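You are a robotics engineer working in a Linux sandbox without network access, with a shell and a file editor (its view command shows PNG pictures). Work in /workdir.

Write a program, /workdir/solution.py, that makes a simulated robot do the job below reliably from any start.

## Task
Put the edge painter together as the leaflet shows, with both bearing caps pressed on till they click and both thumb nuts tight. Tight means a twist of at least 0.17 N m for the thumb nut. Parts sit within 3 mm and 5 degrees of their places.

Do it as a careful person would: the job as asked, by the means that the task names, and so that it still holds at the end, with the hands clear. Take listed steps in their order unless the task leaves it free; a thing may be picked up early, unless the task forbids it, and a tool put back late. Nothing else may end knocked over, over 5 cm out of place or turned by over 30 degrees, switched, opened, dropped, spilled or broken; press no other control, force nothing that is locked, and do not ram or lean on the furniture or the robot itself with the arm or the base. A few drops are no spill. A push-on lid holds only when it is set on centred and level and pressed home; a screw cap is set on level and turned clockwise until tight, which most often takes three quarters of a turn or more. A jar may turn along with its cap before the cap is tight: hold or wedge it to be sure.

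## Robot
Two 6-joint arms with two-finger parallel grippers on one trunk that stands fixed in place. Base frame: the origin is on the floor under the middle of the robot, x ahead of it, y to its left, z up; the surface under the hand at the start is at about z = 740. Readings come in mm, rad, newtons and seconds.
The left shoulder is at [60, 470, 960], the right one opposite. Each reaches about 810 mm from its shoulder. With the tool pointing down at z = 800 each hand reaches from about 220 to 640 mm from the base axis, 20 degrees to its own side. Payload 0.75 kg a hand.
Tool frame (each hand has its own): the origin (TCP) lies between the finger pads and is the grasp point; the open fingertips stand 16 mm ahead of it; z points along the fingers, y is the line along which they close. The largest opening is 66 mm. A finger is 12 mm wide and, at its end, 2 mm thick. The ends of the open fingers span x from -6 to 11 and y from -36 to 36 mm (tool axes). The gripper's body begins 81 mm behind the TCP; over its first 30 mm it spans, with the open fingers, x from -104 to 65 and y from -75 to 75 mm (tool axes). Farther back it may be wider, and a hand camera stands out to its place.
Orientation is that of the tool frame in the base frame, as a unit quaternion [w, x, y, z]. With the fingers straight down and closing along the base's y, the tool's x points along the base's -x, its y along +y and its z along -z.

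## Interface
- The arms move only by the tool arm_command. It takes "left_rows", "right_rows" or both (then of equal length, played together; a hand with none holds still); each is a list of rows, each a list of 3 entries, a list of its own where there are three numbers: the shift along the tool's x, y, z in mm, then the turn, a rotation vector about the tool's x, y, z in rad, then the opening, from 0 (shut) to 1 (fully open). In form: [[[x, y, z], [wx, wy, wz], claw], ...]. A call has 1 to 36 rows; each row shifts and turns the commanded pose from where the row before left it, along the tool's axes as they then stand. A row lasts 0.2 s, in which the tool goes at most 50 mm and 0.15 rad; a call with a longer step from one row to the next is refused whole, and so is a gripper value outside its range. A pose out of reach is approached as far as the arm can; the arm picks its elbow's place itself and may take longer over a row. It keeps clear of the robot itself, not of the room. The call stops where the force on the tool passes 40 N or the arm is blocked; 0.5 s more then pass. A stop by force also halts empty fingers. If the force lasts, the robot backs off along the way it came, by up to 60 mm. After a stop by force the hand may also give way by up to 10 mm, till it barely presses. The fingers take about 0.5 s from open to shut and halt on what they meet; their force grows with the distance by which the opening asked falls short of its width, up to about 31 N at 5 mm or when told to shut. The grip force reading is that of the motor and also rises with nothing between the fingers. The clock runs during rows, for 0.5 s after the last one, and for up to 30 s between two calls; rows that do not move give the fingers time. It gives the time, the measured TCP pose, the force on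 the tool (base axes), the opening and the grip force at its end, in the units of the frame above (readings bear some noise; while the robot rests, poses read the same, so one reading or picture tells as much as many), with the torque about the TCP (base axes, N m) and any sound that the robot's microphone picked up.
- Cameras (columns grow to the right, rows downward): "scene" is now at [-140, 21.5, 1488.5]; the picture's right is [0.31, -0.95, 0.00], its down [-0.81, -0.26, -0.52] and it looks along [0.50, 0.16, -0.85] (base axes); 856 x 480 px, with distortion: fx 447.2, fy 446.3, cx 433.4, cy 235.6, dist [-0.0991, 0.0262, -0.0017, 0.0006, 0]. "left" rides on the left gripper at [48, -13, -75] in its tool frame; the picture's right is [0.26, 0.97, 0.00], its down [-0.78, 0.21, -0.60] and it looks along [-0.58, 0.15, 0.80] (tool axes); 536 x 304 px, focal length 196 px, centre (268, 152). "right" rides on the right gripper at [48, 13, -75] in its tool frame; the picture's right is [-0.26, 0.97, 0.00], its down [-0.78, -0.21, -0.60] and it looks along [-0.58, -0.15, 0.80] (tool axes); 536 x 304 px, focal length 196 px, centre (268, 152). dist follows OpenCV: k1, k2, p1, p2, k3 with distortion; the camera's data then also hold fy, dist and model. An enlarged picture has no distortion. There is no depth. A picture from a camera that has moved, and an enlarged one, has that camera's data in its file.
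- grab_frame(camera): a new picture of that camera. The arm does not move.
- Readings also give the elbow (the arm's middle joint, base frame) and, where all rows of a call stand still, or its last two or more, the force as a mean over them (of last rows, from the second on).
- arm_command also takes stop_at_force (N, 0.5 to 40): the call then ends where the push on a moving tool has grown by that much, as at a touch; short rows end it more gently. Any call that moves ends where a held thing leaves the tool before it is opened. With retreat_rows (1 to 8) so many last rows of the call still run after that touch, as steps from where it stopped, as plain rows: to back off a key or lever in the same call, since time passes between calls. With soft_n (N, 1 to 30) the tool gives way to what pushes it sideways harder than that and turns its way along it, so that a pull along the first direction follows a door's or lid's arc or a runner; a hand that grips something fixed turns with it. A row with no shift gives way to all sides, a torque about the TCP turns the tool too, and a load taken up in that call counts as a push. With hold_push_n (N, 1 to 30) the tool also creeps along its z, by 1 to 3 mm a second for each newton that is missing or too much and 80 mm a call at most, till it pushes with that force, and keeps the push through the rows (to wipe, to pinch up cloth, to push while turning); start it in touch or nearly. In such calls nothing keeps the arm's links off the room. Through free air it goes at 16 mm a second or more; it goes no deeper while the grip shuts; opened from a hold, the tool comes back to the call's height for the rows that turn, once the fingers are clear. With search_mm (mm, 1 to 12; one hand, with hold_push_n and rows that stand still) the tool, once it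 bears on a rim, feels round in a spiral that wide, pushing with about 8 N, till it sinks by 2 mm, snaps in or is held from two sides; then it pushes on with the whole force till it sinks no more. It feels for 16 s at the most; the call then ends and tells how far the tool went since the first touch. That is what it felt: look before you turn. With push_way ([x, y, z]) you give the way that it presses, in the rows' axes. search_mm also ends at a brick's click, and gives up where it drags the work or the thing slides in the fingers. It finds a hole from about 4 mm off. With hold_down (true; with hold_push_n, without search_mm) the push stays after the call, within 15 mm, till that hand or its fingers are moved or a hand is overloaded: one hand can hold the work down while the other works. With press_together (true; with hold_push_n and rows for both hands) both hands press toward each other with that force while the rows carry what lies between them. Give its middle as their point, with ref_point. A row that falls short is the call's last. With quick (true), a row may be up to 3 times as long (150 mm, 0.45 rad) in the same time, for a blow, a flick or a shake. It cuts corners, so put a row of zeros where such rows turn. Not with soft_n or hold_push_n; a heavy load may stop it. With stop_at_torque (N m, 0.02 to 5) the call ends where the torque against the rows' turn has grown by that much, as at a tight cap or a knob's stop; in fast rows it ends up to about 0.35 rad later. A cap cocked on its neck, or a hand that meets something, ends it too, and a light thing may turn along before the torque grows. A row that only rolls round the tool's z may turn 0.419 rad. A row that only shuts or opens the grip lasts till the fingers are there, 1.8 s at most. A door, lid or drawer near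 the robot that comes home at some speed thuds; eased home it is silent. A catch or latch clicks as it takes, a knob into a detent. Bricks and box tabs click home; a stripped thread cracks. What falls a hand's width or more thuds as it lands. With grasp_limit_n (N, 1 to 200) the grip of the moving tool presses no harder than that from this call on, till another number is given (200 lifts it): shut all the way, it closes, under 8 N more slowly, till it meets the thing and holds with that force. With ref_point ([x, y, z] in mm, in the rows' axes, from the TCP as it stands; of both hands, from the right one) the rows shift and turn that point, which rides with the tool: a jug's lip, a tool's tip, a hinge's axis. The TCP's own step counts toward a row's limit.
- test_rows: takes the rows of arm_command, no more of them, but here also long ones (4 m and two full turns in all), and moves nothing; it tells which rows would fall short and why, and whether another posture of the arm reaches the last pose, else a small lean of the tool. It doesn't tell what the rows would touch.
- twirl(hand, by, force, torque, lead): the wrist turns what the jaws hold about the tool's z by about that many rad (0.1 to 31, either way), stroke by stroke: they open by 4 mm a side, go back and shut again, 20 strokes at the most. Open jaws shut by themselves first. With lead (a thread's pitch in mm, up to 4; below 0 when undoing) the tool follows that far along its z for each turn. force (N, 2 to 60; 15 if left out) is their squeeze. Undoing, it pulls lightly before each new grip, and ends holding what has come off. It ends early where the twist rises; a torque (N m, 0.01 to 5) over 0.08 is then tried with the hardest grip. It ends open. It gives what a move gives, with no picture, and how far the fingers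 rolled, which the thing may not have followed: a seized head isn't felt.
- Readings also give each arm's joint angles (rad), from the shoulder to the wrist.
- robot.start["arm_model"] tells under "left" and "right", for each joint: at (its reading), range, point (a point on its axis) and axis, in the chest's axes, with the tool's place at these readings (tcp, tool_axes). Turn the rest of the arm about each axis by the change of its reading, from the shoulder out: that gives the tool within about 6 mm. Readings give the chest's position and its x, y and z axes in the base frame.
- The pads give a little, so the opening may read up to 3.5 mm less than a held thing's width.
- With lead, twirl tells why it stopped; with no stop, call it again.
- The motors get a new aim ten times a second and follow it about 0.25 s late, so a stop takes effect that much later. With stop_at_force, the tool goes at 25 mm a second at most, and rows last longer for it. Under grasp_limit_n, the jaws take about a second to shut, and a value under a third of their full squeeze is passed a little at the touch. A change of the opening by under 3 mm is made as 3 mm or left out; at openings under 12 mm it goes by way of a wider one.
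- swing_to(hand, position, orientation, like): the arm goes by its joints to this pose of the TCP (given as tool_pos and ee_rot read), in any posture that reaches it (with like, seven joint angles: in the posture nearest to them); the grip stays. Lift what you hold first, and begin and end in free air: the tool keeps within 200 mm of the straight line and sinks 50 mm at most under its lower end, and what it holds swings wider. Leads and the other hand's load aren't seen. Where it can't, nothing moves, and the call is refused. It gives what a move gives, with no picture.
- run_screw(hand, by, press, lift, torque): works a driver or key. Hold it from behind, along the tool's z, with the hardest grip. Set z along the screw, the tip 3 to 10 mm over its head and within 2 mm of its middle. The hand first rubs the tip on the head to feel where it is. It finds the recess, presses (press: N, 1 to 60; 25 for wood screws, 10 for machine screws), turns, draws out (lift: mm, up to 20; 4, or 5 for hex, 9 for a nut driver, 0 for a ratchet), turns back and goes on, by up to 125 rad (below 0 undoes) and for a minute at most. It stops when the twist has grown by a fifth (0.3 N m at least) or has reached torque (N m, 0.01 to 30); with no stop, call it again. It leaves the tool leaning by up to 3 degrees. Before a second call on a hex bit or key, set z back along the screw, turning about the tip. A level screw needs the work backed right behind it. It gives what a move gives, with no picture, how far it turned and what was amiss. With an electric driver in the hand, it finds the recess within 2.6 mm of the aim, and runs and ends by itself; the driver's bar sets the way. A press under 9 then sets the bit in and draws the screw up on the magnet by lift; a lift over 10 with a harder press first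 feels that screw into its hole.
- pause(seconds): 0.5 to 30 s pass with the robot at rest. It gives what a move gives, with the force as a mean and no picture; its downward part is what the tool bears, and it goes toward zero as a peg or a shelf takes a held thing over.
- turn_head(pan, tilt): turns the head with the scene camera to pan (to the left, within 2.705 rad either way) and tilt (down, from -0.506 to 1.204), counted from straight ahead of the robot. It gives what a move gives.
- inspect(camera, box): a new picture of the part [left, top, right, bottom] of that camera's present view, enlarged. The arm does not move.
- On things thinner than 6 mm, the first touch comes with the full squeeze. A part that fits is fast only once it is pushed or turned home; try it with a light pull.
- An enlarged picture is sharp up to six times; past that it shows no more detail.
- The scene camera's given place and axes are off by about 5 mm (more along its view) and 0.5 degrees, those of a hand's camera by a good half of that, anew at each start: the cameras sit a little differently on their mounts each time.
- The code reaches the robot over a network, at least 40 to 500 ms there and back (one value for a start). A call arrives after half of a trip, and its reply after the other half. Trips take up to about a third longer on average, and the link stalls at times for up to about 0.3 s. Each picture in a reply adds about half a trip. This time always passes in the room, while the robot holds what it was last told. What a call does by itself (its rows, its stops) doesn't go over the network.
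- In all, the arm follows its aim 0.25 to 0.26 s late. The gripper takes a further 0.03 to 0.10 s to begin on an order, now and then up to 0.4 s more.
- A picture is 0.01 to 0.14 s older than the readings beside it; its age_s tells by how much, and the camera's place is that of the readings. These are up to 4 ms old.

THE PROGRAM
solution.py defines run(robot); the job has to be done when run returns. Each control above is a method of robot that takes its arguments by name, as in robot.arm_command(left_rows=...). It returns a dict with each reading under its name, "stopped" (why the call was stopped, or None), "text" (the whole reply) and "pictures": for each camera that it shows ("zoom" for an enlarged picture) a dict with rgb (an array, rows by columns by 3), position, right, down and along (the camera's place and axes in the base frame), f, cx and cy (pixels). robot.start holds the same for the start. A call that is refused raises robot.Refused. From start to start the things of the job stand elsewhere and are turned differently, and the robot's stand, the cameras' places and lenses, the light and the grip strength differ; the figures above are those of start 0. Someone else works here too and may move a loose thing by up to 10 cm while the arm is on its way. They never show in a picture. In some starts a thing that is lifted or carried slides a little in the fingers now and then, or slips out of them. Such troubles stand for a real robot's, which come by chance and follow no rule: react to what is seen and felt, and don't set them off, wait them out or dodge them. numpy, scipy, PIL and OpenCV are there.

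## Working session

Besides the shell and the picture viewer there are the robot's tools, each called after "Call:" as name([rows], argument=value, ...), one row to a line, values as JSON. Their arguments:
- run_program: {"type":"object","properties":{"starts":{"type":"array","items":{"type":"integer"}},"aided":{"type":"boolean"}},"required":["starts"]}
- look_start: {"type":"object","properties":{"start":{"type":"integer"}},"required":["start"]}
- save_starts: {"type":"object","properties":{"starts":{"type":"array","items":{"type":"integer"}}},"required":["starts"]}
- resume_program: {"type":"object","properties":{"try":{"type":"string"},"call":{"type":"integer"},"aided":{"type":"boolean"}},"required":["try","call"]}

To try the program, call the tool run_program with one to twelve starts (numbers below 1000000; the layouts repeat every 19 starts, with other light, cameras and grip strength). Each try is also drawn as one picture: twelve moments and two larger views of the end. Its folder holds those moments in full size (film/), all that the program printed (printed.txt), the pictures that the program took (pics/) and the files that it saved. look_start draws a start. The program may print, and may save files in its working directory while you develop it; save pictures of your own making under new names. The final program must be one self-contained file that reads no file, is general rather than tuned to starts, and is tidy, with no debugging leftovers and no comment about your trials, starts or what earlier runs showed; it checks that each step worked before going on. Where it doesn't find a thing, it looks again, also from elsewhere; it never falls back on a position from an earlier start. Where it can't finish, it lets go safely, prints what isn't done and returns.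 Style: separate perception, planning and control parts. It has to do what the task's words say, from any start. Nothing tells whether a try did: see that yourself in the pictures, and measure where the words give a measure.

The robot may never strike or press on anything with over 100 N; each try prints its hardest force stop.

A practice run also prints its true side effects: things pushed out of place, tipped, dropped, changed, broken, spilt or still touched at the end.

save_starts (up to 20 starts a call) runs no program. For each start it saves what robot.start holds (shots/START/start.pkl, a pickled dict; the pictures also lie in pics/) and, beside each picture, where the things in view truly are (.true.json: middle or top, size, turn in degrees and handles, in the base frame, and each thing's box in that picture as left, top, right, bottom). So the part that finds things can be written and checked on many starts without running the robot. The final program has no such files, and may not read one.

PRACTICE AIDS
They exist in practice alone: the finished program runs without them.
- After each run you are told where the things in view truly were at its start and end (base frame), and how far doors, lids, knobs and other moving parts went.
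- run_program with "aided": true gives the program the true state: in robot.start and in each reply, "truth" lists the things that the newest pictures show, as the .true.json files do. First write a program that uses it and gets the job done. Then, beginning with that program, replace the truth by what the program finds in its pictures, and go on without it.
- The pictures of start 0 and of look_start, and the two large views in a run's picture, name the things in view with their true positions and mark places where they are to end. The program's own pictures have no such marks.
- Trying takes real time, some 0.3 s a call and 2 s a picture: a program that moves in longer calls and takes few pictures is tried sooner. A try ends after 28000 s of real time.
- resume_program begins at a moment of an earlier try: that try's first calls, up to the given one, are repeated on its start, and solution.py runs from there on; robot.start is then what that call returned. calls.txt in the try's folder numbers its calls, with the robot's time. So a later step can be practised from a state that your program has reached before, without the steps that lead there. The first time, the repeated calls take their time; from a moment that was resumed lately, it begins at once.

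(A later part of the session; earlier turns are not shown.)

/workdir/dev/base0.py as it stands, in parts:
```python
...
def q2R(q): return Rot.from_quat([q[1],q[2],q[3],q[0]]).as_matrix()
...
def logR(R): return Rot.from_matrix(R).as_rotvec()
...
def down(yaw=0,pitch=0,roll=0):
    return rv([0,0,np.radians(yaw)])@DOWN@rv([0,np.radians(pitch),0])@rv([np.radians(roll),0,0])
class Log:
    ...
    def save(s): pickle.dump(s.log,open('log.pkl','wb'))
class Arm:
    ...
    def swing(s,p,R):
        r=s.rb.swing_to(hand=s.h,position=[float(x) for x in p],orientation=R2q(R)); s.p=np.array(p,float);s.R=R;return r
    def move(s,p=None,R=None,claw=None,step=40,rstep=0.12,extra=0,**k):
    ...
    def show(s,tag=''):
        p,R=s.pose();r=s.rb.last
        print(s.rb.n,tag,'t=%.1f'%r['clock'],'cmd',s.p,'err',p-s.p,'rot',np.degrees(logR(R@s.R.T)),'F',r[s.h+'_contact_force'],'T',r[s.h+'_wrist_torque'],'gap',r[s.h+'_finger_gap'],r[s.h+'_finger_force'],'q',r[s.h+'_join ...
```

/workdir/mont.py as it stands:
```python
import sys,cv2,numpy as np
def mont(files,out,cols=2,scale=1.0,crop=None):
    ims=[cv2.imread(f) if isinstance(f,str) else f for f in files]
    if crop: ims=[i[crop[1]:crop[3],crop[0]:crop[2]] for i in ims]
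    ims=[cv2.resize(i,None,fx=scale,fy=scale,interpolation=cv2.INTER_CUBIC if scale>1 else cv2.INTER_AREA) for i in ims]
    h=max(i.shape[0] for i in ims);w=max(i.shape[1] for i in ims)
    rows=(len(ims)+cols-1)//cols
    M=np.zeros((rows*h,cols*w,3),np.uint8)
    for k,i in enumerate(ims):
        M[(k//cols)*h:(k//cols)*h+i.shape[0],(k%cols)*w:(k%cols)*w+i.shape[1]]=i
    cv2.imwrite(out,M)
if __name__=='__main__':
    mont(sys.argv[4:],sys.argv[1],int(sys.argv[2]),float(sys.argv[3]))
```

Call:
run_program(starts=[1], aided=true)

```text
start 1: the program ran to its end; ended at 50 s after 52 calls; force stops 0; side effects: none; picture: runs/004_start1/film.png
truly, at the start (base frame, mm): edge painter frame middle [400.0, 95.0, 772.0], turned 173.0 degrees; paint trough middle [498.0, 245.0, 751.0], turned 34.0 degrees; paint roller middle [402.0, 231.0, 764.0], turned -66.0 degrees; paint wiper middle [227.0, 136.0, 751.0], turned -139.0 degrees; guide deck middle [427.0, -96.0, 748.0], turned 54.0 degrees; bearing cap middle [495.0, 179.0, 745.0], turned -14.0 degrees; bearing cap middle [413.0, 336.0, 745.0], turned -74.0 degrees; thumb nut middle [296.0, 241.0, 747.0], turned -138.0 degrees; thumb nut middle [246.0, -114.0, 747.0], turned 77.0 degrees; roller cradle middle [402.0, 231.0, 754.0], turned -66.0 degrees; oval turn lock middle [395.0, 445.0, 749.0], turned -90.0 degrees; name card frame middle [480.0, 450.0, 744.0], turned -90.0 degrees; case lid middle [390.0, -300.0, 767.0], turned 0.0 degrees; knurled handle nut middle [320.0, 460.0, 748.0], turned -90.0 degrees; edge painter leaflet middle [666.0, 52.0, 873.0], turned -89.0 degrees; knurled handle nut middle [265.0, 460.0, 748.0], turned -90.0 degrees
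truly, at the end (base frame, mm): edge painter frame middle [400.0, 95.0, 772.0], turned 173.0 degrees; paint trough middle [498.0, 245.0, 751.0], turned 34.0 degrees; paint roller middle [402.0, 231.0, 764.0], turned -66.0 degrees; paint wiper middle [227.0, 136.0, 751.0], turned -139.0 degrees; guide deck middle [427.0, -96.0, 748.0], turned 54.0 degrees; bearing cap middle [495.0, 179.0, 745.0], turned -14.0 degrees; bearing cap middle [413.0, 336.0, 745.0], turned -74.0 degrees; thumb nut middle [296.0, 241.0, 747.0], turned -138.0 degrees; thumb nut middle [246.0, -114.0, 747.0], turned 77.0 degrees; oval turn lock middle [395.0, 445.0, 749.0], turned -90.0 degrees; roller cradle middle [402.0, 231.0, 754.0], turned -66.0 degrees; name card frame middle [480.0, 450.0, 744.0], turned -90.0 degrees; knurled handle nut middle [320.0, 460.0, 748.0], turned -90.0 degrees; knurled handle nut middle [265.0, 460.0, 748.0], turned -90.0 degrees; strap keeper middle [385.0, 525.0, 744.0], turned -90.0 degrees; rivet cap middle [320.0, 521.0, 745.0], turned -90.0 degrees
2 cmd [380.  95. 866.] err [-0.2  4.4 -6.3] rot [1.26 0.34 0.23] F [-1.1, 2.0, -1.5] T [0.01, -0.03, 0.0] gap 66.0 0.2 q [0.862, 0.592, 0.0, 1.377, -0.009, 1.194, 0.867] 
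35  t=28.1 cmd [380.  95. 864.] err [-0.2  4.4 -4. ] rot [1.15 0.34 0.23] F [-0.1, 1.9, -0.8] T [0.02, 0.03, -0.01] gap 66.0 0.1 q [0.862, 0.592, 0.0, 1.375, -0.009, 1.194, 0.867] 
36  t=28.9 cmd [380.  95. 862.] err [ 0.5  3.4 -1.9] rot [0.92 0.23 0.23] F [-1.0, 1.1, 1.3] T [0.04, 0.05, -0.02] gap 66.0 0.0 q [0.862, 0.592, 0.0, 1.375, -0.009, 1.189, 0.867] 
37  t=29.7 cmd [380.  95. 860.] err [1.5 2.7 0.1] rot [ 0.57 -0.11  0.23] F [0.1, -0.4, 0.3] T [0.04, 0.09, 0.0] gap 66.0 0.0 q [0.862, 0.592, 0.0, 1.375, -0.009, 1.182, 0.867] 
38  t=31.5 cmd [380.  95. 860.] err [ 1.7  1.7 -0.4] rot [ 0.46 -0.23  0.23] F [1.7, -1.0, 0.6] T [0.05, 0.04, 0.01] gap 0.0 25.7 q [0.862, 0.593, 0.0, 1.375, -0.009, 1.178, 0.867] 
2.00 times; it has an f, cx and cy of its own
41  t=33.5 cmd [380.  95. 860.] err [ 1.5  1.4 -0.7] rot [ 0.34 -0.11  0.11] F [-0.1, 0.2, 0.8] T [-0.02, -0.04, -0.02] gap 66.0 0.1 q [0.862, 0.593, 0.0, 1.377, -0.003, 1.175, 0.866] 
42  t=38.9 cmd [413. 336. 860.] err [-0.7 -1.1 -5.6] rot [0.21 0.96 0.33] F [4.0, -2.2, -1.0] T [0.1, 0.1, 0.0] gap 66.0 0.0 q [0.365, 0.278, 0.0, 1.929, 0.002, 0.953, -2.494] 
43  t=42.0 cmd [413. 336. 860.] err [-1.8  0.9 -6.9] rot [ 0.42  1.1  -0.37] F [1.0, -0.9, -0.5] T [-0.03, -0.01, -0.03] gap 66.0 0.0 q [0.363, 0.276, 0.0, 1.936, 0.0, 0.949, 0.635] 
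44  t=43.0 cmd [413. 336. 790.] err [ 0.3 -0.7 -0.1] rot [-0.05  0.34 -0.13] F [0.6, 0.1, 1.0] T [-0.02, 0.06, -0.03] gap 66.0 0.0 q [0.363, 0.415, 0.0, 1.981, 0.002, 0.75, 0.639] 
2.98 times; it has an f, cx and cy of its own
47  t=44.4 cmd [413. 336. 860.] err [ -8.8   3.2 -19.1] rot [ 0.95  2.33 -0.02] F [-0.3, 0.4, -2.6] T [-0.02, -0.05, -0.01] gap 66.0 0.1 q [0.363, 0.295, 0.0, 1.958, 0.002, 0.932, 0.639] 
48  t=47.4 cmd [413. 336. 860.] err [ -6.4   2.4 -14.1] rot [0.83 2.32 0.21] F [-0.5, 1.4, -2.5] T [-0.02, -0.07, -0.01] gap 66.0 0.0 q [0.363, 0.29, 0.0, 1.944, 0.0, 0.948, -2.499] 
49  t=48.4 cmd [413. 336. 790.] err [-0.4 -0.1  0.7] rot [ 0.2   0.26 -0.02] F [1.2, -0.2, 0.7] T [0.02, 0.08, -0.01] gap 66.0 0.2 q [0.363, 0.412, 0.0, 1.984, -0.002, 0.749, -2.499] 
2.98 times; it has an f, cx and cy of its own
52  t=49.6 cmd [413. 336. 860.] err [ -8.    2.7 -15.7] rot [ 0.96  2.22 -0.02] F [-0.5, 0.6, -2.0] T [-0.01, -0.06, -0.01] gap 66.0 0.0 q [0.365, 0.29, 0.0, 1.953, -0.003, 0.941, -2.498]
```

```bash
cd /workdir; cut -c1-200 runs/004_start1/printed.txt | head -62; ls runs/004_start1/pics | grep png
```

```text
2  t=3.3 cmd [380. 200. 950.] err [0.  0.3 6.3] rot [-0.34 -0.46  0.  ] F [0.6, -0.5, 0.5] T [0.04, 0.07, -0.03] gap 66.0 0.0 q [0.702, 0.236, 0.0, 1.611, -0.002, 1.285, 0.702] 
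clock: 3.3
left_tool_pos: [380.0, 200.3, 956.3]
left_ee_rot: [0.004, 0.0, 1.0, -0.003]
left_contact_force: [0.6, -0.5, 0.5]
left_wrist_torque: [0.04, 0.07, -0.03]
left_finger_gap: 66.0
left_finger_force: 0.0
left_joint angles: [0.702, 0.236, 0.0, 1.611, -0.002, 1.285, 0.702]
left_elbow: [157.9, 386.9, 1237.9]
right_tool_pos: [351.2, -378.8, 1042.0]
right_ee_rot: [-0.014, 0.0, 1.0, -0.005]
right_contact_force: [2.1, 0.5, 0.5]
right_wrist_torque: [-0.04, 0.05, 0.0]
right_finger_gap: 66.0
right_finger_force: 0.0
right_joint angles: [0.305, -0.157, 0.0, 1.806, -0.002, 1.522, 0.304]
right_elbow: [72.2, -466.0, 1266.1]
left joints allow a turn about the tool's z of: [3.665, -2.269]
chest position: [0.0, 0.1, 959.8]
chest axes: [[1.0, 0.0, 0.0], [0.0, 1.0, 0.0], [0.0, 0.0, 1.0]]
head pan, tilt: [-0.035, 1.002] dict_keys([]) 0.38134312629699707
3 zero t=4.1 cmd [380. 200. 950.] err [-1.  -0.7  4.1] rot [-0.23 -0.57  0.23] F [0.2, -0.2, 1.3] T [0.04, 0.07, 0.02] gap 66.0 0.2 q [0.707, 0.237, 0.0, 1.616, -0.003, 1.279, 0.71] 
0.21073389053344727
4 zero t=4.9 cmd [380. 200. 950.] err [-1.1 -0.7  3.9] rot [-0.11 -0.57  0.23] F [-0.5, -0.1, 1.2] T [-0.01, 0.02, -0.03] gap 66.0 0.0 q [0.707, 0.237, 0.0, 1.616, -0.003, 1.279, 0.71] 
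0.21210169792175293
5 zero t=5.7 cmd [380. 200. 950.] err [-1.2 -0.7  3.7] rot [-0.11 -0.57  0.23] F [0.3, 0.4, 1.0] T [-0.01, 0.05, 0.05] gap 66.0 0.0 q [0.707, 0.237, 0.0, 1.618, -0.005, 1.279, 0.71] 
0.22248506546020508
6  t=7.1 cmd [380.  95. 860.] err [-1.3  7.   2.6] rot [0.57 0.   0.23] F [-2.0, 2.9, 0.4] T [0.07, 0.05, -0.01] gap 66.0 0.1 q [0.86, 0.572, 0.0, 1.4, -0.007, 1.178, 0.866] 
1.00 times; it has an f, cx and cy of its own
2.00 times; it has an f, cx and cy of its own
10  t=8.2 cmd [381.  95. 860.] err [-0.6  4.8  2.4] rot [ 0.57 -0.11  0.23] F [-2.6, 3.2, 0.0] T [-0.02, 0.01, 0.0] gap 66.0 0.1 q [0.86, 0.579, 0.0, 1.389, -0.007, 1.178, 0.866] 
11  t=9.0 cmd [382.  95. 860.] err [-1.4  4.6  1.7] rot [ 0.57 -0.11  0.23] F [-2.9, 3.6, -0.8] T [-0.02, 0.04, 0.0] gap 66.0 0.1 q [0.86, 0.583, 0.0, 1.388, -0.007, 1.176, 0.866] 
12  t=9.8 cmd [383.  95. 860.] err [-1.2  3.5  1.7] rot [ 0.46 -0.23  0.23] F [-3.2, 3.0, 0.5] T [-0.06, 0.02, 0.0] gap 66.0 0.0 q [0.86, 0.585, 0.0, 1.382, -0.007, 1.176, 0.866] 
13  t=10.6 cmd [384.  95. 860.] err [-1.6  3.   0.8] rot [ 0.46 -0.23  0.23] F [-3.3, 4.0, -0.7] T [-0.06, -0.02, 0.01] gap 66.0 0.0 q [0.86, 0.588, 0.0, 1.379, -0.007, 1.176, 0.866] 
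14  t=11.4 cmd [385.  95. 860.] err [-2.1  3.   1.4] rot [ 0.46 -0.23  0.23] F [-2.5, 3.9, -0.5] T [-0.09, -0.06, 0.06] gap 66.0 0.0 q [0.859, 0.588, 0.0, 1.377, -0.007, 1.178, 0.864] 
15  t=12.2 cmd [386.  95. 860.] err [-2.   2.1  2. ] rot [ 0.34 -0.34  0.23] F [-3.4, 3.6, -0.1] T [-0.1, -0.04, -0.01] gap 66.0 0.1 q [0.859, 0.592, 0.0, 1.37, -0.007, 1.182, 0.864] 
16  t=12.9 cmd [385.  95. 860.] err [-0.8  2.1  1.8] rot [ 0.34 -0.34  0.23] F [-3.5, 2.9, -0.2] T [-0.04, -0.02, 0.01] gap 66.0 0.0 q [0.859, 0.592, 0.0, 1.368, -0.007, 1.182, 0.862] 
17  t=13.7 cmd [384.  95. 860.] err [0.3 2.  1.8] rot [ 0.34 -0.34  0.23] F [-1.1, 2.1, 0.1] T [-0.01, -0.02, 0.01] gap 66.0 0.1 q [0.859, 0.592, 0.0, 1.368, -0.007, 1.182, 0.864] 
18  t=14.5 cmd [383.  95. 860.] err [1.2 1.9 1.8] rot [ 0.34 -0.34  0.23] F [-1.3, 0.7, 0.2] T [0.02, 0.05, -0.03] gap 66.0 0.0 q [0.859, 0.593, 0.0, 1.368, -0.007, 1.182, 0.864] 
19  t=15.3 cmd [382.  95. 860.] err [1.7 1.2 1.6] rot [ 0.34 -0.34  0.23] F [0.1, -0.4, 0.6] T [0.06, 0.04, -0.01] gap 66.0 0.2 q [0.86, 0.593, 0.0, 1.368, -0.007, 1.182, 0.866] 
20  t=16.1 cmd [381.  95. 860.] err [2.6 1.2 1.4] rot [ 0.34 -0.34  0.23] F [1.3, -0.5, 0.4] T [0.04, 0.06, -0.02] gap 66.0 0.1 q [0.86, 0.593, 0.0, 1.368, -0.007, 1.182, 0.866] 
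21  t=16.9 cmd [380.  95. 860.] err [ 2.6  1.4 -0.1] rot [ 0.46 -0.34  0.23] F [2.2, -1.7, 1.0] T [0.06, 0.08, -0.01] gap 66.0 0.1 q [0.86, 0.593, 0.0, 1.374, -0.007, 1.176, 0.867] 
22  t=17.7 cmd [380.  97. 860.] err [ 1.7  0.2 -1.1] rot [ 0.46 -0.11  0.23] F [2.0, -2.2, 1.1] T [0.05, 0.09, -0.01] gap 66.0 0.1 q [0.862, 0.593, 0.0, 1.377, -0.007, 1.176, 0.867] 
23  t=18.5 cmd [380.  99. 860.] err [ 0.9 -0.7 -2.6] rot [0.69 0.   0.23] F [0.8, -1.9, 0.5] T [0.09, 0.11, 0.02] gap 66.0 0.1 q [0.862, 0.593, 0.0, 1.382, -0.007, 1.175, 0.867] 
24  t=19.3 cmd [380. 101. 860.] err [ 0.4 -0.6 -4.9] rot [0.92 0.23 0.23] F [2.6, -2.4, 0.4] T [0.06, 0.05, 0.02] gap 66.0 0.1 q [0.859, 0.593, 0.0, 1.389, -0.007, 1.173, 0.864] 
25  t=20.1 cmd [380. 103. 860.] err [-0.5 -0.9 -7.3] rot [1.15 0.46 0.23] F [1.7, -3.0, 0.4] T [0.1, 0.07, 0.04] gap 66.0 0.0 q [0.859, 0.593, 0.0, 1.4, -0.007, 1.168, 0.864] 
26  t=20.9 cmd [380. 101. 860.] err [-0.6  1.3 -7.3] rot [1.15 0.46 0.23] F [0.1, -0.6, -0.5] T [0.03, 0.03, -0.03] gap 66.0 0.1 q [0.859, 0.593, 0.0, 1.4, -0.007, 1.168, 0.864] 
27  t=21.7 cmd [380.  99. 860.] err [-0.5  3.2 -7.2] rot [1.15 0.23 0.23] F [-1.2, 2.1, -1.3] T [-0.05, -0.02, 0.03] gap 66.0 0.1 q [0.859, 0.593, 0.0, 1.4, -0.007, 1.168, 0.864] 
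28  t=22.5 cmd [380.  97. 860.] err [ 0.1  4.7 -6. ] rot [1.03 0.34 0.23] F [-1.4, 1.8, -0.9] T [-0.07, -0.03, -0.01] gap 66.0 0.1 q [0.859, 0.593, 0.0, 1.396, -0.007, 1.169, 0.864] 
29  t=23.2 cmd [380.  95. 860.] err [ 0.8  4.  -2.8] rot [0.69 0.   0.23] F [-2.1, 2.1, -0.5] T [-0.07, -0.07, 0.0] gap 66.0 0.2 q [0.86, 0.592, 0.0, 1.386, -0.007, 1.173, 0.867] 
30  t=24.0 cmd [380.  95. 862.] err [ 0.7  3.7 -3.7] rot [0.8  0.11 0.23] F [-1.8, 2.8, -0.7] T [-0.08, -0.02, -0.02] gap 66.0 0.1 q [0.86, 0.592, 0.0, 1.382, -0.009, 1.18, 0.867] 
31  t=24.8 cmd [380.  95. 864.] err [ 0.7  3.6 -5.2] rot [0.8  0.11 0.23] F [-1.8, 3.6, -0.4] T [-0.09, -0.02, 0.03] gap 66.0 0.0 q [0.862, 0.592, 0.0, 1.379, -0.009, 1.182, 0.867] 
32  t=25.6 cmd [380.  95. 866.] err [ 0.6  4.  -7.2] rot [1.03 0.23 0.23] F [-1.6, 0.9, -0.1] T [-0.09, -0.07, 0.0] gap 66.0 0.1 q [0.862, 0.592, 0.0, 1.379, -0.009, 1.187, 0.867] 
33  t=26.4 cmd [380.  95. 868.] err [-0.3  4.6 -8.7] rot [1.26 0.34 0.23] F [-1.4, 1.7, -1.4] T [-0.05, -0.05, 0.0] gap 66.0 0.0 q [0.862, 0.592, 0.0, 1.377, -0.009, 1.192, 0.867] 
34  t=27.2 cmd [380.  95. 866.] err [-0.2  4.4 -6.3] rot [1.26 0.34 0.23] F [-1.1, 2.0, -1.5] T [0.01, -0.03, 0.0] gap 66.0 0.2 q [0.862, 0.592, 0.0, 1.377, -0.009, 1.194, 0.867] 
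35  t=28.1 cmd [380.  95. 864.] err [-0.2  4.4 -4. ] rot [1.15 0.34 0.23] F [-0.1, 1.9, -0.8] T [0.02, 0.03, -0.01] gap 66.0 0.1 q [0.862, 0.592, 0.0, 1.375, -0.009, 1.194, 0.867] 
36  t=28.9 cmd [380.  95. 862.] err [ 0.5  3.4 -1.9] rot [0.92 0.23 0.23] F [-1.0, 1.1, 1.3] T [0.04, 0.05, -0.02] gap 66.0 0.0 q [0.862, 0.592, 0.0, 1.375, -0.009, 1.189, 0.867] 
37  t=29.7 cmd [380.  95. 860.] err [1.5 2.7 0.1] rot [ 0.57 -0.11  0.23] F [0.1, -0.4, 0.3] T [0.04, 0.09, 0.0] gap 66.0 0.0 q [0.862, 0.592, 0.0, 1.375, -0.009, 1.182, 0.867] 
38  t=31.5 cmd [380.  95. 860.] err [ 1.7  1.7 -0.4] rot [ 0.46 -0.23  0.23] F [1.7, -1.0, 0.6] T [0.05, 0.04, 0.01] gap 0.0 25.7 q [0.862, 0.593, 0.0, 1.375, -0.009, 1.178, 0.867] 
2.00 times; it has an f, cx and cy of its own
41  t=33.5 cmd [380.  95. 860.] err [ 1.5  1.4 -0.7] rot [ 0.34 -0.11  0.11] F [-0.1, 0.2, 0.8] T [-0.02, -0.04, -0.02] gap 66.0 0.1 q [0.862, 0.593, 0.0, 1.377, -0.003, 1.175, 0.866] 
000_left.png
000_right.png
000_scene.png
008_left.png
009_zoom.png
010_zoom.png
044_left.png
045_zoom.png
052_left.png
053_zoom.png
058_left.png
059_zoom.png
```

```bash
cd /workdir; P=runs/004_start1/pics; python3 -c "
import cv2
for n in ['009_zoom','010_zoom','045_zoom']: print(cv2.imread('$P/'+n+'.png').shape)"; cat $P/010_zoom.json
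python3 mont.py v/a.png 3 1 $P/008_left.png $P/010_zoom.png $P/044_left.png $P/045_zoom.png $P/052_left.png $P/053_zoom.png $P/058_left.png $P/059_zoom.png
```

```text
(304, 536, 3)
(304, 536, 3)
(304, 536, 3)
{"position": [330.2, 87.4, 936.2], "right": [-0.2596, 0.9657, 0.0094], "down": [0.7744, 0.2024, 0.5994], "along": [0.5769, 0.1629, -0.8004], "f": 391.1, "cx": 268.0, "cy": 304.0, "age_s": 0.047}
```

View /workdir/v/a.png

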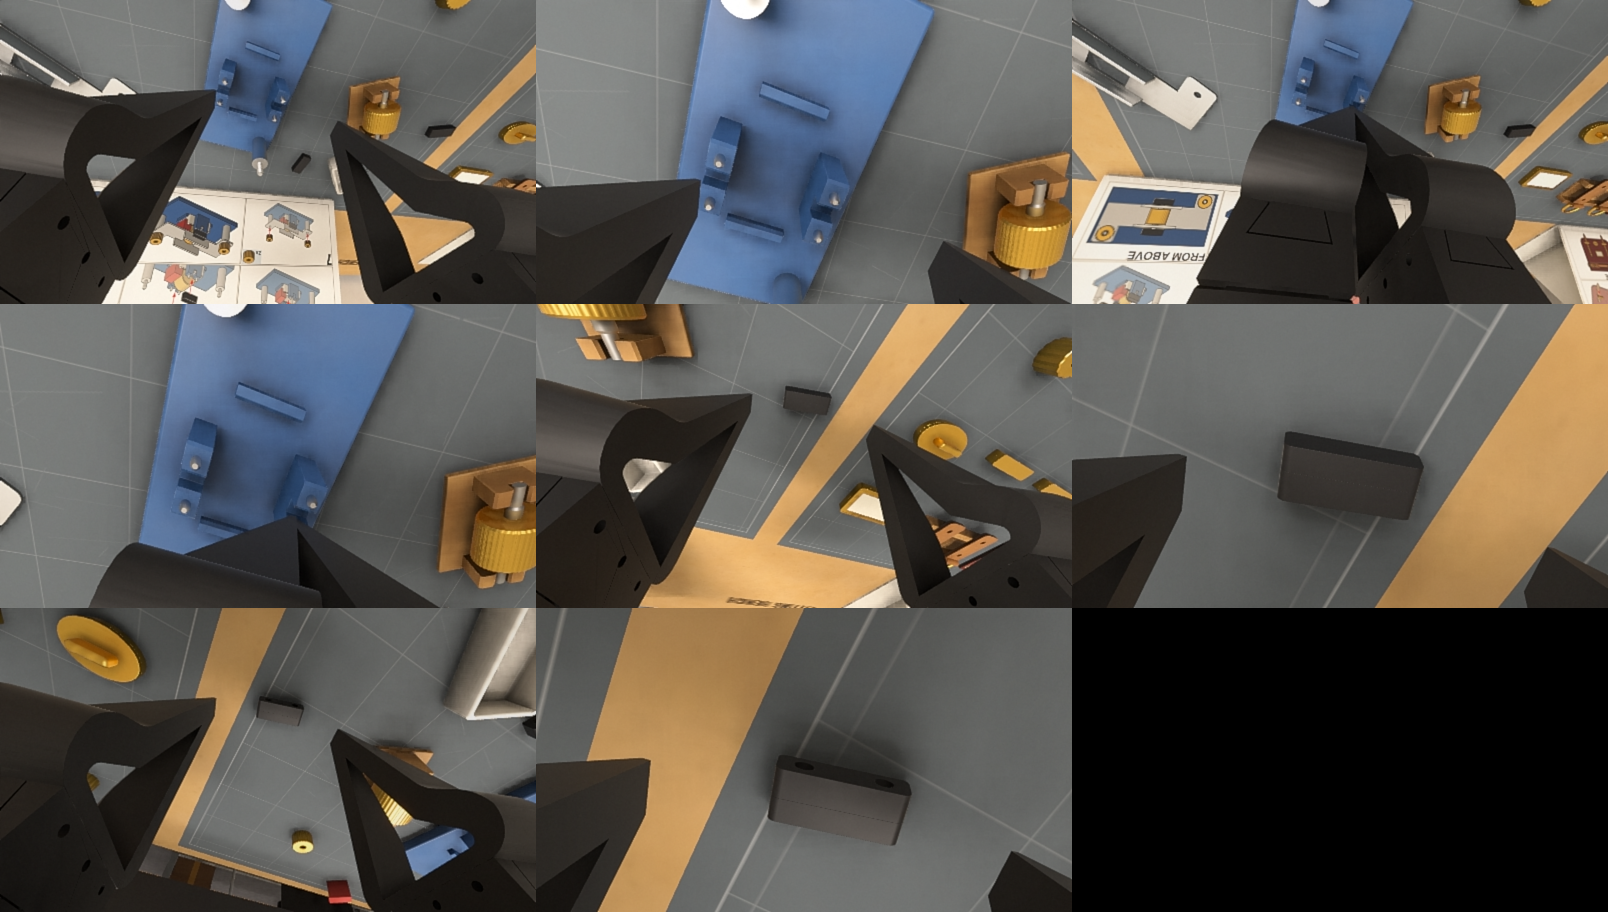

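```bash
cd /workdir; cat > dev/kin0.py <<'EOF'
SH={'left':np.array([60.,470,960]),'right':np.array([60.,-470,960])}
MI={'left':-1.,'right':1.}
L1=np.hypot(300,60);A1=np.arctan2(60,300);L2=300.;L3=200.
QLO=np.array([-3.05,-1.815,0.035,-3.05,-1.83,-3.05]);QHI=np.array([3.05,1.22,3.1,3.05,2.199,3.05])
def Rz(a): c,s=np.cos(a),np.sin(a);return np.array([[c,-s,0],[s,c,0],[0,0,1]])
def Ry(a): c,s=np.cos(a),np.sin(a);return np.array([[c,0,s],[0,1,0],[-s,0,c]])
def fk(h,q):
    m=MI[h];B=Rz(m*q[0]);F=B@Ry(q[1]+q[2])
    R=F@Rz(m*q[3])@Ry(q[4])@Rz(m*q[5])
    return SH[h]+L1*(B@Ry(q[1]+A1))[:,2]+L2*F[:,2]+L3*R[:,2],R
def ik(h,p,R):
    m=MI[h];w=np.array(p)-L3*R[:,2]-SH[h];d=np.linalg.norm(w)
    if d>L1+L2-0.5: return None
    a0=np.arctan2(w[1],w[0]);el=np.arctan2(np.hypot(w[0],w[1]),w[2])
    u=el-np.arccos((L1**2+d*d-L2**2)/(2*L1*d));f=el+np.arccos((L2**2+d*d-L1**2)/(2*L2*d))
    M=(Rz(a0)@Ry(f)).T@R
    q=np.array([m*a0,u-A1,f-u+A1,m*np.arctan2(M[1,2],M[0,2]),np.arccos(np.clip(M[2,2],-1,1)),m*np.arctan2(M[2,1],-M[2,0])])
    return q
def okq(q): return q is not None and np.all(q>QLO+0.03) and np.all(q<QHI-0.03) and q[2]>0.35 and abs(q[3])<1.9
CAM={'left':(np.array([48.,-13,-75]),np.array([[0.26,0.97,0],[-0.78,0.21,-0.60],[-0.58,0.15,0.80]]).T),'right':(np.array([48.,13,-75]),np.array([[-0.26,0.97,0],[-0.78,-0.21,-0.60],[-0.58,-0.15,0.80]]).T)}
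EOF
cat > dev/e2.py <<'EOF'
def run(robot):
    rb=Log(robot)
    try: main(rb)
    finally: rb.save()
def main(rb):
    A={'left':Arm(rb,'left'),'right':Arm(rb,'right')}
    A['right'].swing([350,-380,1050],down())
    T=rb.start['truth']
    def get(n,k=0): return [t for t in T if t['name']==n][k]
    def views(h,t,D,half,pitches=(0,35),yaws=(0,90,180,270)):
        a=A[h];c,Rc=CAM[h];P=np.array(t['centre'])
        for pitch in pitches:
            for yaw in yaws:
                R=down(t['yaw']+yaw+15,pitch)
                ray=np.array([-0.33,0.125*(1 if h=='left' else -1),0.935])
                p=P-R@(c+D*ray)
                q=ik(h,p,R)
                if not okq(q): print('skip',t['name'],pitch,yaw); continue
                low=min((p+R@np.array([x,y,-81]))[2] for x in (-104,65) for y in (-75,75))
                if low<830 or (p[0]<300 and pitch) : print('low',t['name'],pitch,yaw);continue
                try:
                    a.swing(a.p*[1,1,0]+[0,0,900],a.R)
                    a.swing(p*[1,1,0]+[0,0,900],R)
                except rb.r.Refused as e: print('ref',e);continue
                a.move(p,step=20,extra=2);a.show(t['name'])
                pic=rb.grab_frame(camera=h)['pictures'][h]
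                d=P-pic['position'];u=pic['cx']+pic['f']*d@pic['right']/(d@pic['along']);v=pic['cy']+pic['f']*d@pic['down']/(d@pic['along'])
                v=max(v,half*0.567)
                rb.inspect(camera=h,box=[int(u-half),int(v-half*0.567),int(u+half),int(v+half*0.567)])
    views('left',get('edge painter frame'),200,110)
    views('left',get('paint trough'),150,80)
    views('left',get('paint roller'),150,80)
    views('left',get('paint wiper'),140,60,pitches=(0,))
    views('left',[t for t in T if t['name']=='thumb nut' and t['centre'][1]>0][0],130,50,yaws=(0,90))
    A['left'].swing([350,380,1050],down())
    views('right',get('guide deck'),190,110)
EOF
cat dev/base0.py dev/kin0.py dev/e2.py > solution.py
cat dev/base0.py dev/kin0.py > /tmp/k.py; cat >> /tmp/k.py <<'EOF'
log=pickle.load(open('runs/004_start1/log.pkl','rb'))
for n,name,k,r in log[::6]:
    if 'left_tool_pos' not in r: continue
    for h in ('left','right'):
        q=np.array(r[h+'_joint angles'])[[0,1,3,4,5,6]]
        p,R=fk(h,q);print(p-r[h+'_tool_pos'],np.degrees(logR(R.T@q2R(r[h+'_ee_rot']))),1000*(ik(h,np.array(r[h+'_tool_pos']),q2R(r[h+'_ee_rot']))-q))
EOF
python3 /tmp/k.py
```

```text
[ 0.31  0.24 -0.35] [ 0.1  -0.07  0.06] [ 0.37 -1.77  1.12  1.02 -1.14 -0.69]
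[ 0.35 -0.01 -0.38] [-0.06 -0.02 -0.05] [-0.18 -1.62  0.41  0.83  0.51 -1.11]
[ 0.11 -0.63 -0.24] [-0.16 -0.   -0.04] [ 0.05 -0.76  0.51 -1.92  2.33  1.48]
[ 0.22  0.37 -0.13] [ 0.07 -0.    0.12] [-0.17 -0.88  0.47 -1.17  0.7   1.9 ]
[-0.03 -0.17 -0.46] [-0.04 -0.11 -0.04] [ 0.52 -1.45  0.95 -2.14 -0.23  2.  ]
[0.16 0.52 0.28] [-0.01 -0.01  0.11] [-1.54 -1.07  2.03  0.11 -1.17  0.45]
[-0.3  -0.15 -0.34] [-0.06  0.01 -0.1 ] [-0.45  0.4  -1.94 -0.57  2.52  1.58]
[ 0.32  0.1  -0.32] [ 0.01 -0.07  0.11] [ 0.31 -1.9   0.89 -0.47 -0.1   2.34]
[ 0.3  -0.42 -0.2 ] [ 0.    0.05 -0.14] [-0.39 -1.58  2.12  0.81  0.01  1.76]
[ 0.42  0.2  -0.62] [ 0.01 -0.07  0.11] [ 0.1  -2.39  0.39 -0.47  0.88  2.13]
[ 0.33 -0.48 -0.4 ] [ 0.06 -0.03 -0.14] [-0.25 -3.13  4.15  0.33 -2.11  2.08]
[ 0.46  0.35 -0.01] [ 0.04 -0.07  0.12] [ 0.06 -2.45  2.49 -1.07 -1.06  2.13]
[ 0.31 -0.42 -0.22] [-0.05  0.05 -0.04] [-0.65 -0.96  0.63 -0.21  1.5   0.24]
[ 0.4  0.2 -0.3] [-0.04 -0.08  0.11] [-0.39 -2.53  1.58  0.23 -0.58  1.6 ]
[ 0.82  0.15 -0.23] [ 0.08 -0.09 -0.05] [ 1.26 -1.27  1.22 -0.3   2.08  2.34]
[0.34 0.25 0.11] [-0.01  0.03  0.11] [-0.6  -0.98  1.38  0.23  0.07  1.38]
```

Call:
run_program(starts=[1], aided=true)

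```text
start 1: the program ran to its end; ended at 145 s after 132 calls; force stops 0; side effects: none; picture: runs/005_start1/film.png
truly, at the start (base frame, mm): edge painter frame middle [400.0, 95.0, 772.0], turned 173.0 degrees; paint trough middle [498.0, 245.0, 751.0], turned 34.0 degrees; paint roller middle [402.0, 231.0, 764.0], turned -66.0 degrees; paint wiper middle [227.0, 136.0, 751.0], turned -139.0 degrees; guide deck middle [427.0, -96.0, 748.0], turned 54.0 degrees; bearing cap middle [495.0, 179.0, 745.0], turned -14.0 degrees; bearing cap middle [413.0, 336.0, 745.0], turned -74.0 degrees; thumb nut middle [296.0, 241.0, 747.0], turned -138.0 degrees; thumb nut middle [246.0, -114.0, 747.0], turned 77.0 degrees; roller cradle middle [402.0, 231.0, 754.0], turned -66.0 degrees; oval turn lock middle [395.0, 445.0, 749.0], turned -90.0 degrees; name card frame middle [480.0, 450.0, 744.0], turned -90.0 degrees; case lid middle [390.0, -300.0, 767.0], turned 0.0 degrees; knurled handle nut middle [320.0, 460.0, 748.0], turned -90.0 degrees; edge painter leaflet middle [666.0, 52.0, 873.0], turned -89.0 degrees; knurled handle nut middle [265.0, 460.0, 748.0], turned -90.0 degrees
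truly, at the end (base frame, mm): edge painter frame middle [400.0, 95.0, 772.0], turned 173.0 degrees; paint trough middle [498.0, 245.0, 751.0], turned 34.0 degrees; paint roller middle [402.0, 231.0, 764.0], turned -66.0 degrees; paint wiper middle [227.0, 136.0, 751.0], turned -139.0 degrees; guide deck middle [427.0, -96.0, 748.0], turned 54.0 degrees; bearing cap middle [495.0, 179.0, 745.0], turned -14.0 degrees; bearing cap middle [413.0, 336.0, 745.0], turned -74.0 degrees; thumb nut middle [296.0, 241.0, 747.0], turned -138.0 degrees; thumb nut middle [246.0, -114.0, 747.0], turned 77.0 degrees; case lid middle [390.0, -300.0, 767.0], turned 0.0 degrees; knurled handle nut middle [320.0, 460.0, 748.0], turned -90.0 degrees; oval turn lock middle [395.0, 445.0, 749.0], turned -90.0 degrees; edge painter leaflet middle [666.0, 52.0, 873.0], turned -89.0 degrees; knurled handle nut middle [265.0, 460.0, 748.0], turned -90.0 degrees; rivet cap middle [320.0, 521.0, 745.0], turned -90.0 degrees; strap keeper middle [385.0, 525.0, 744.0], turned -90.0 degrees
70
74 paint wiper t=81.7 cmd [222.26 137.02 806.9 ] err [ 0.84 -0.22 16.4 ] rot [ 0.3   0.16 -0.21] F [1.1, -0.6, 1.2] T [0.04, 0.07, -0.01] gap 66.0 0.1 q [1.115, 0.321, 0.0, 1.991, 0.0, 0.834, -1.052] 
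79 paint wiper t=86.9 cmd [225.98 131.26 806.9 ] err [-0.78 -0.66 -1.7 ] rot [0.29 0.15 0.06] F [0.6, -1.1, 0.9] T [0.09, 0.01, -0.02] gap 66.0 0.0 q [1.117, 0.379, 0.0, 1.977, 0.002, 0.792, 0.525] 
84 paint wiper t=92.2 cmd [231.74 134.98 806.9 ] err [ 0.16  1.72 -1.5 ] rot [ 0.3   0.16 -0.21] F [0.5, -0.8, 1.1] T [0.06, 0.04, -0.01] gap 66.0 0.2 q [1.094, 0.372, 0.0, 1.986, 0.002, 0.787, 2.066] 
89 paint wiper t=99.7 cmd [228.02 140.74 806.9 ] err [-0.52 -0.34  2.  ] rot [ 0.22 -0.07  0.28] F [1.2, 0.1, 1.1] T [0.1, 0.05, 0.04] gap 66.0 0.1 q [1.101, 0.349, 0.0, 2.011, -0.003, 0.784, -2.627] 
94 thumb nut t=105.0 cmd [290.5  238.49 793.55] err [ 0.1  -0.89  1.65] rot [ 0.25  0.26 -0.13] F [0.9, -0.8, 1.2] T [0.07, 0.06, 0.02] gap 66.0 0.0 q [0.789, 0.29, 0.0, 2.183, 0.0, 0.675, -1.36] 
99 thumb nut t=110.5 cmd [298.51 235.5  793.55] err [ 0.99 -0.9   0.15] rot [0.07 0.22 0.01] F [1.0, 0.1, 1.5] T [0.06, 0.07, 0.02] gap 66.0 0.2 q [0.775, 0.312, 0.0, 2.152, 0.003, 0.682, 0.195] 
low thumb nut 35 0
low thumb nut 35 90
105 guide deck t=117.2 cmd [ 411.7  -105.87  850.65] err [-0.9  -1.83 -3.25] rot [-0.39  0.57 -0.44] F [-0.5, 0.5, 0.7] T [-0.04, 0.04, 0.0] gap 66.0 0.1 q [0.799, 0.651, 0.0, 1.312, 0.003, 1.187, -0.398] 
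110 guide deck t=122.0 cmd [ 436.87 -111.3   850.65] err [-3.27 -1.1  -2.25] rot [-0.48  0.55 -0.32] F [0.3, 0.1, 1.0] T [-0.05, 0.06, 0.03] gap 66.0 0.1 q [0.764, 0.695, 0.0, 1.229, 0.0, 1.229, -2.007] 
115 guide deck t=129.0 cmd [442.3  -86.13 850.65] err [ 0.4  -0.17 -5.35] rot [-0.51  0.34 -0.03] F [-0.3, 0.0, 1.1] T [-0.07, 0.03, 0.04] gap 66.0 0.0 q [0.787, 0.794, 0.0, 1.056, 0.0, 1.3, 2.724] 
120 guide deck t=133.7 cmd [417.13 -80.7  850.65] err [-0.93 -0.7  -2.85] rot [-0.41  0.31 -0.43] F [0.2, 0.1, 0.8] T [-0.06, 0.06, 0.02] gap 66.0 0.1 q [0.829, 0.731, 0.0, 1.164, 0.0, 1.255, 1.203] 
skip guide deck 35 0
125 guide deck t=139.1 cmd [379.42 -89.25 840.52] err [ 0.08 -0.25 -2.72] rot [-0.4   0.53 -0.05] F [0.4, 0.2, -0.2] T [-0.1, 0.03, -0.07] gap 66.0 0.2 q [1.103, 0.627, 0.0, 1.531, -0.714, 1.052, -1.29] 
130 guide deck t=144.6 cmd [ 420.25 -143.58  840.52] err [-3.35 -0.02 -0.22] rot [0.1  0.27 0.34] F [1.1, 0.9, 1.4] T [-0.01, 0.04, 0.09] gap 66.0 0.0 q [0.604, 0.398, 0.0, 1.948, -2.232, -0.433, -1.379] 
skip guide deck 35 270
```

```bash
cd /workdir; P=runs/005_start1/pics; ls $P/*zoom.png | wc -l; grep -v "^[0-9]" runs/005_start1/printed.txt; python3 mont.py v/a.png 3 1.2 $(ls $P/*zoom.png | head -9); python3 mont.py v/b.png 3 1.2 $(ls $P/*zoom.png | tail -n +10 | head -9);python3 mont.py v/c.png 3 1.2 $(ls $P/*zoom.png | tail -n +19); ls $P/*zoom.png | tr '\n' ' '
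```

```text
26
skip edge painter frame 35 90
skip edge painter frame 35 180
low paint trough 35 0
low paint trough 35 90
low paint trough 35 180
skip paint trough 35 270
low paint roller 35 0
low paint roller 35 90
low paint roller 35 180
low paint roller 35 270
low thumb nut 35 0
low thumb nut 35 90
skip guide deck 35 0
skip guide deck 35 270
runs/005_start1/pics/007_zoom.png runs/005_start1/pics/013_zoom.png runs/005_start1/pics/018_zoom.png runs/005_start1/pics/024_zoom.png runs/005_start1/pics/030_zoom.png runs/005_start1/pics/036_zoom.png runs/005_start1/pics/042_zoom.png runs/005_start1/pics/048_zoom.png runs/005_start1/pics/054_zoom.png runs/005_start1/pics/060_zoom.png runs/005_start1/pics/066_zoom.png runs/005_start1/pics/072_zoom.png runs/005_start1/pics/077_zoom.png runs/005_start1/pics/084_zoom.png runs/005_start1/pics/090_zoom.png runs/005_start1/pics/096_zoom.png runs/005_start1/pics/102_zoom.png runs/005_start1/pics/108_zoom.png runs/005_start1/pics/114_zoom.png runs/005_start1/pics/120_zoom.png runs/005_start1/pics/127_zoom.png runs/005_start1/pics/132_zoom.png runs/005_start1/pics/138_zoom.png runs/005_start1/pics/143_zoom.png runs/005_start1/pics/149_zoom.png runs/005_start1/pics/155_zoom.png 
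```

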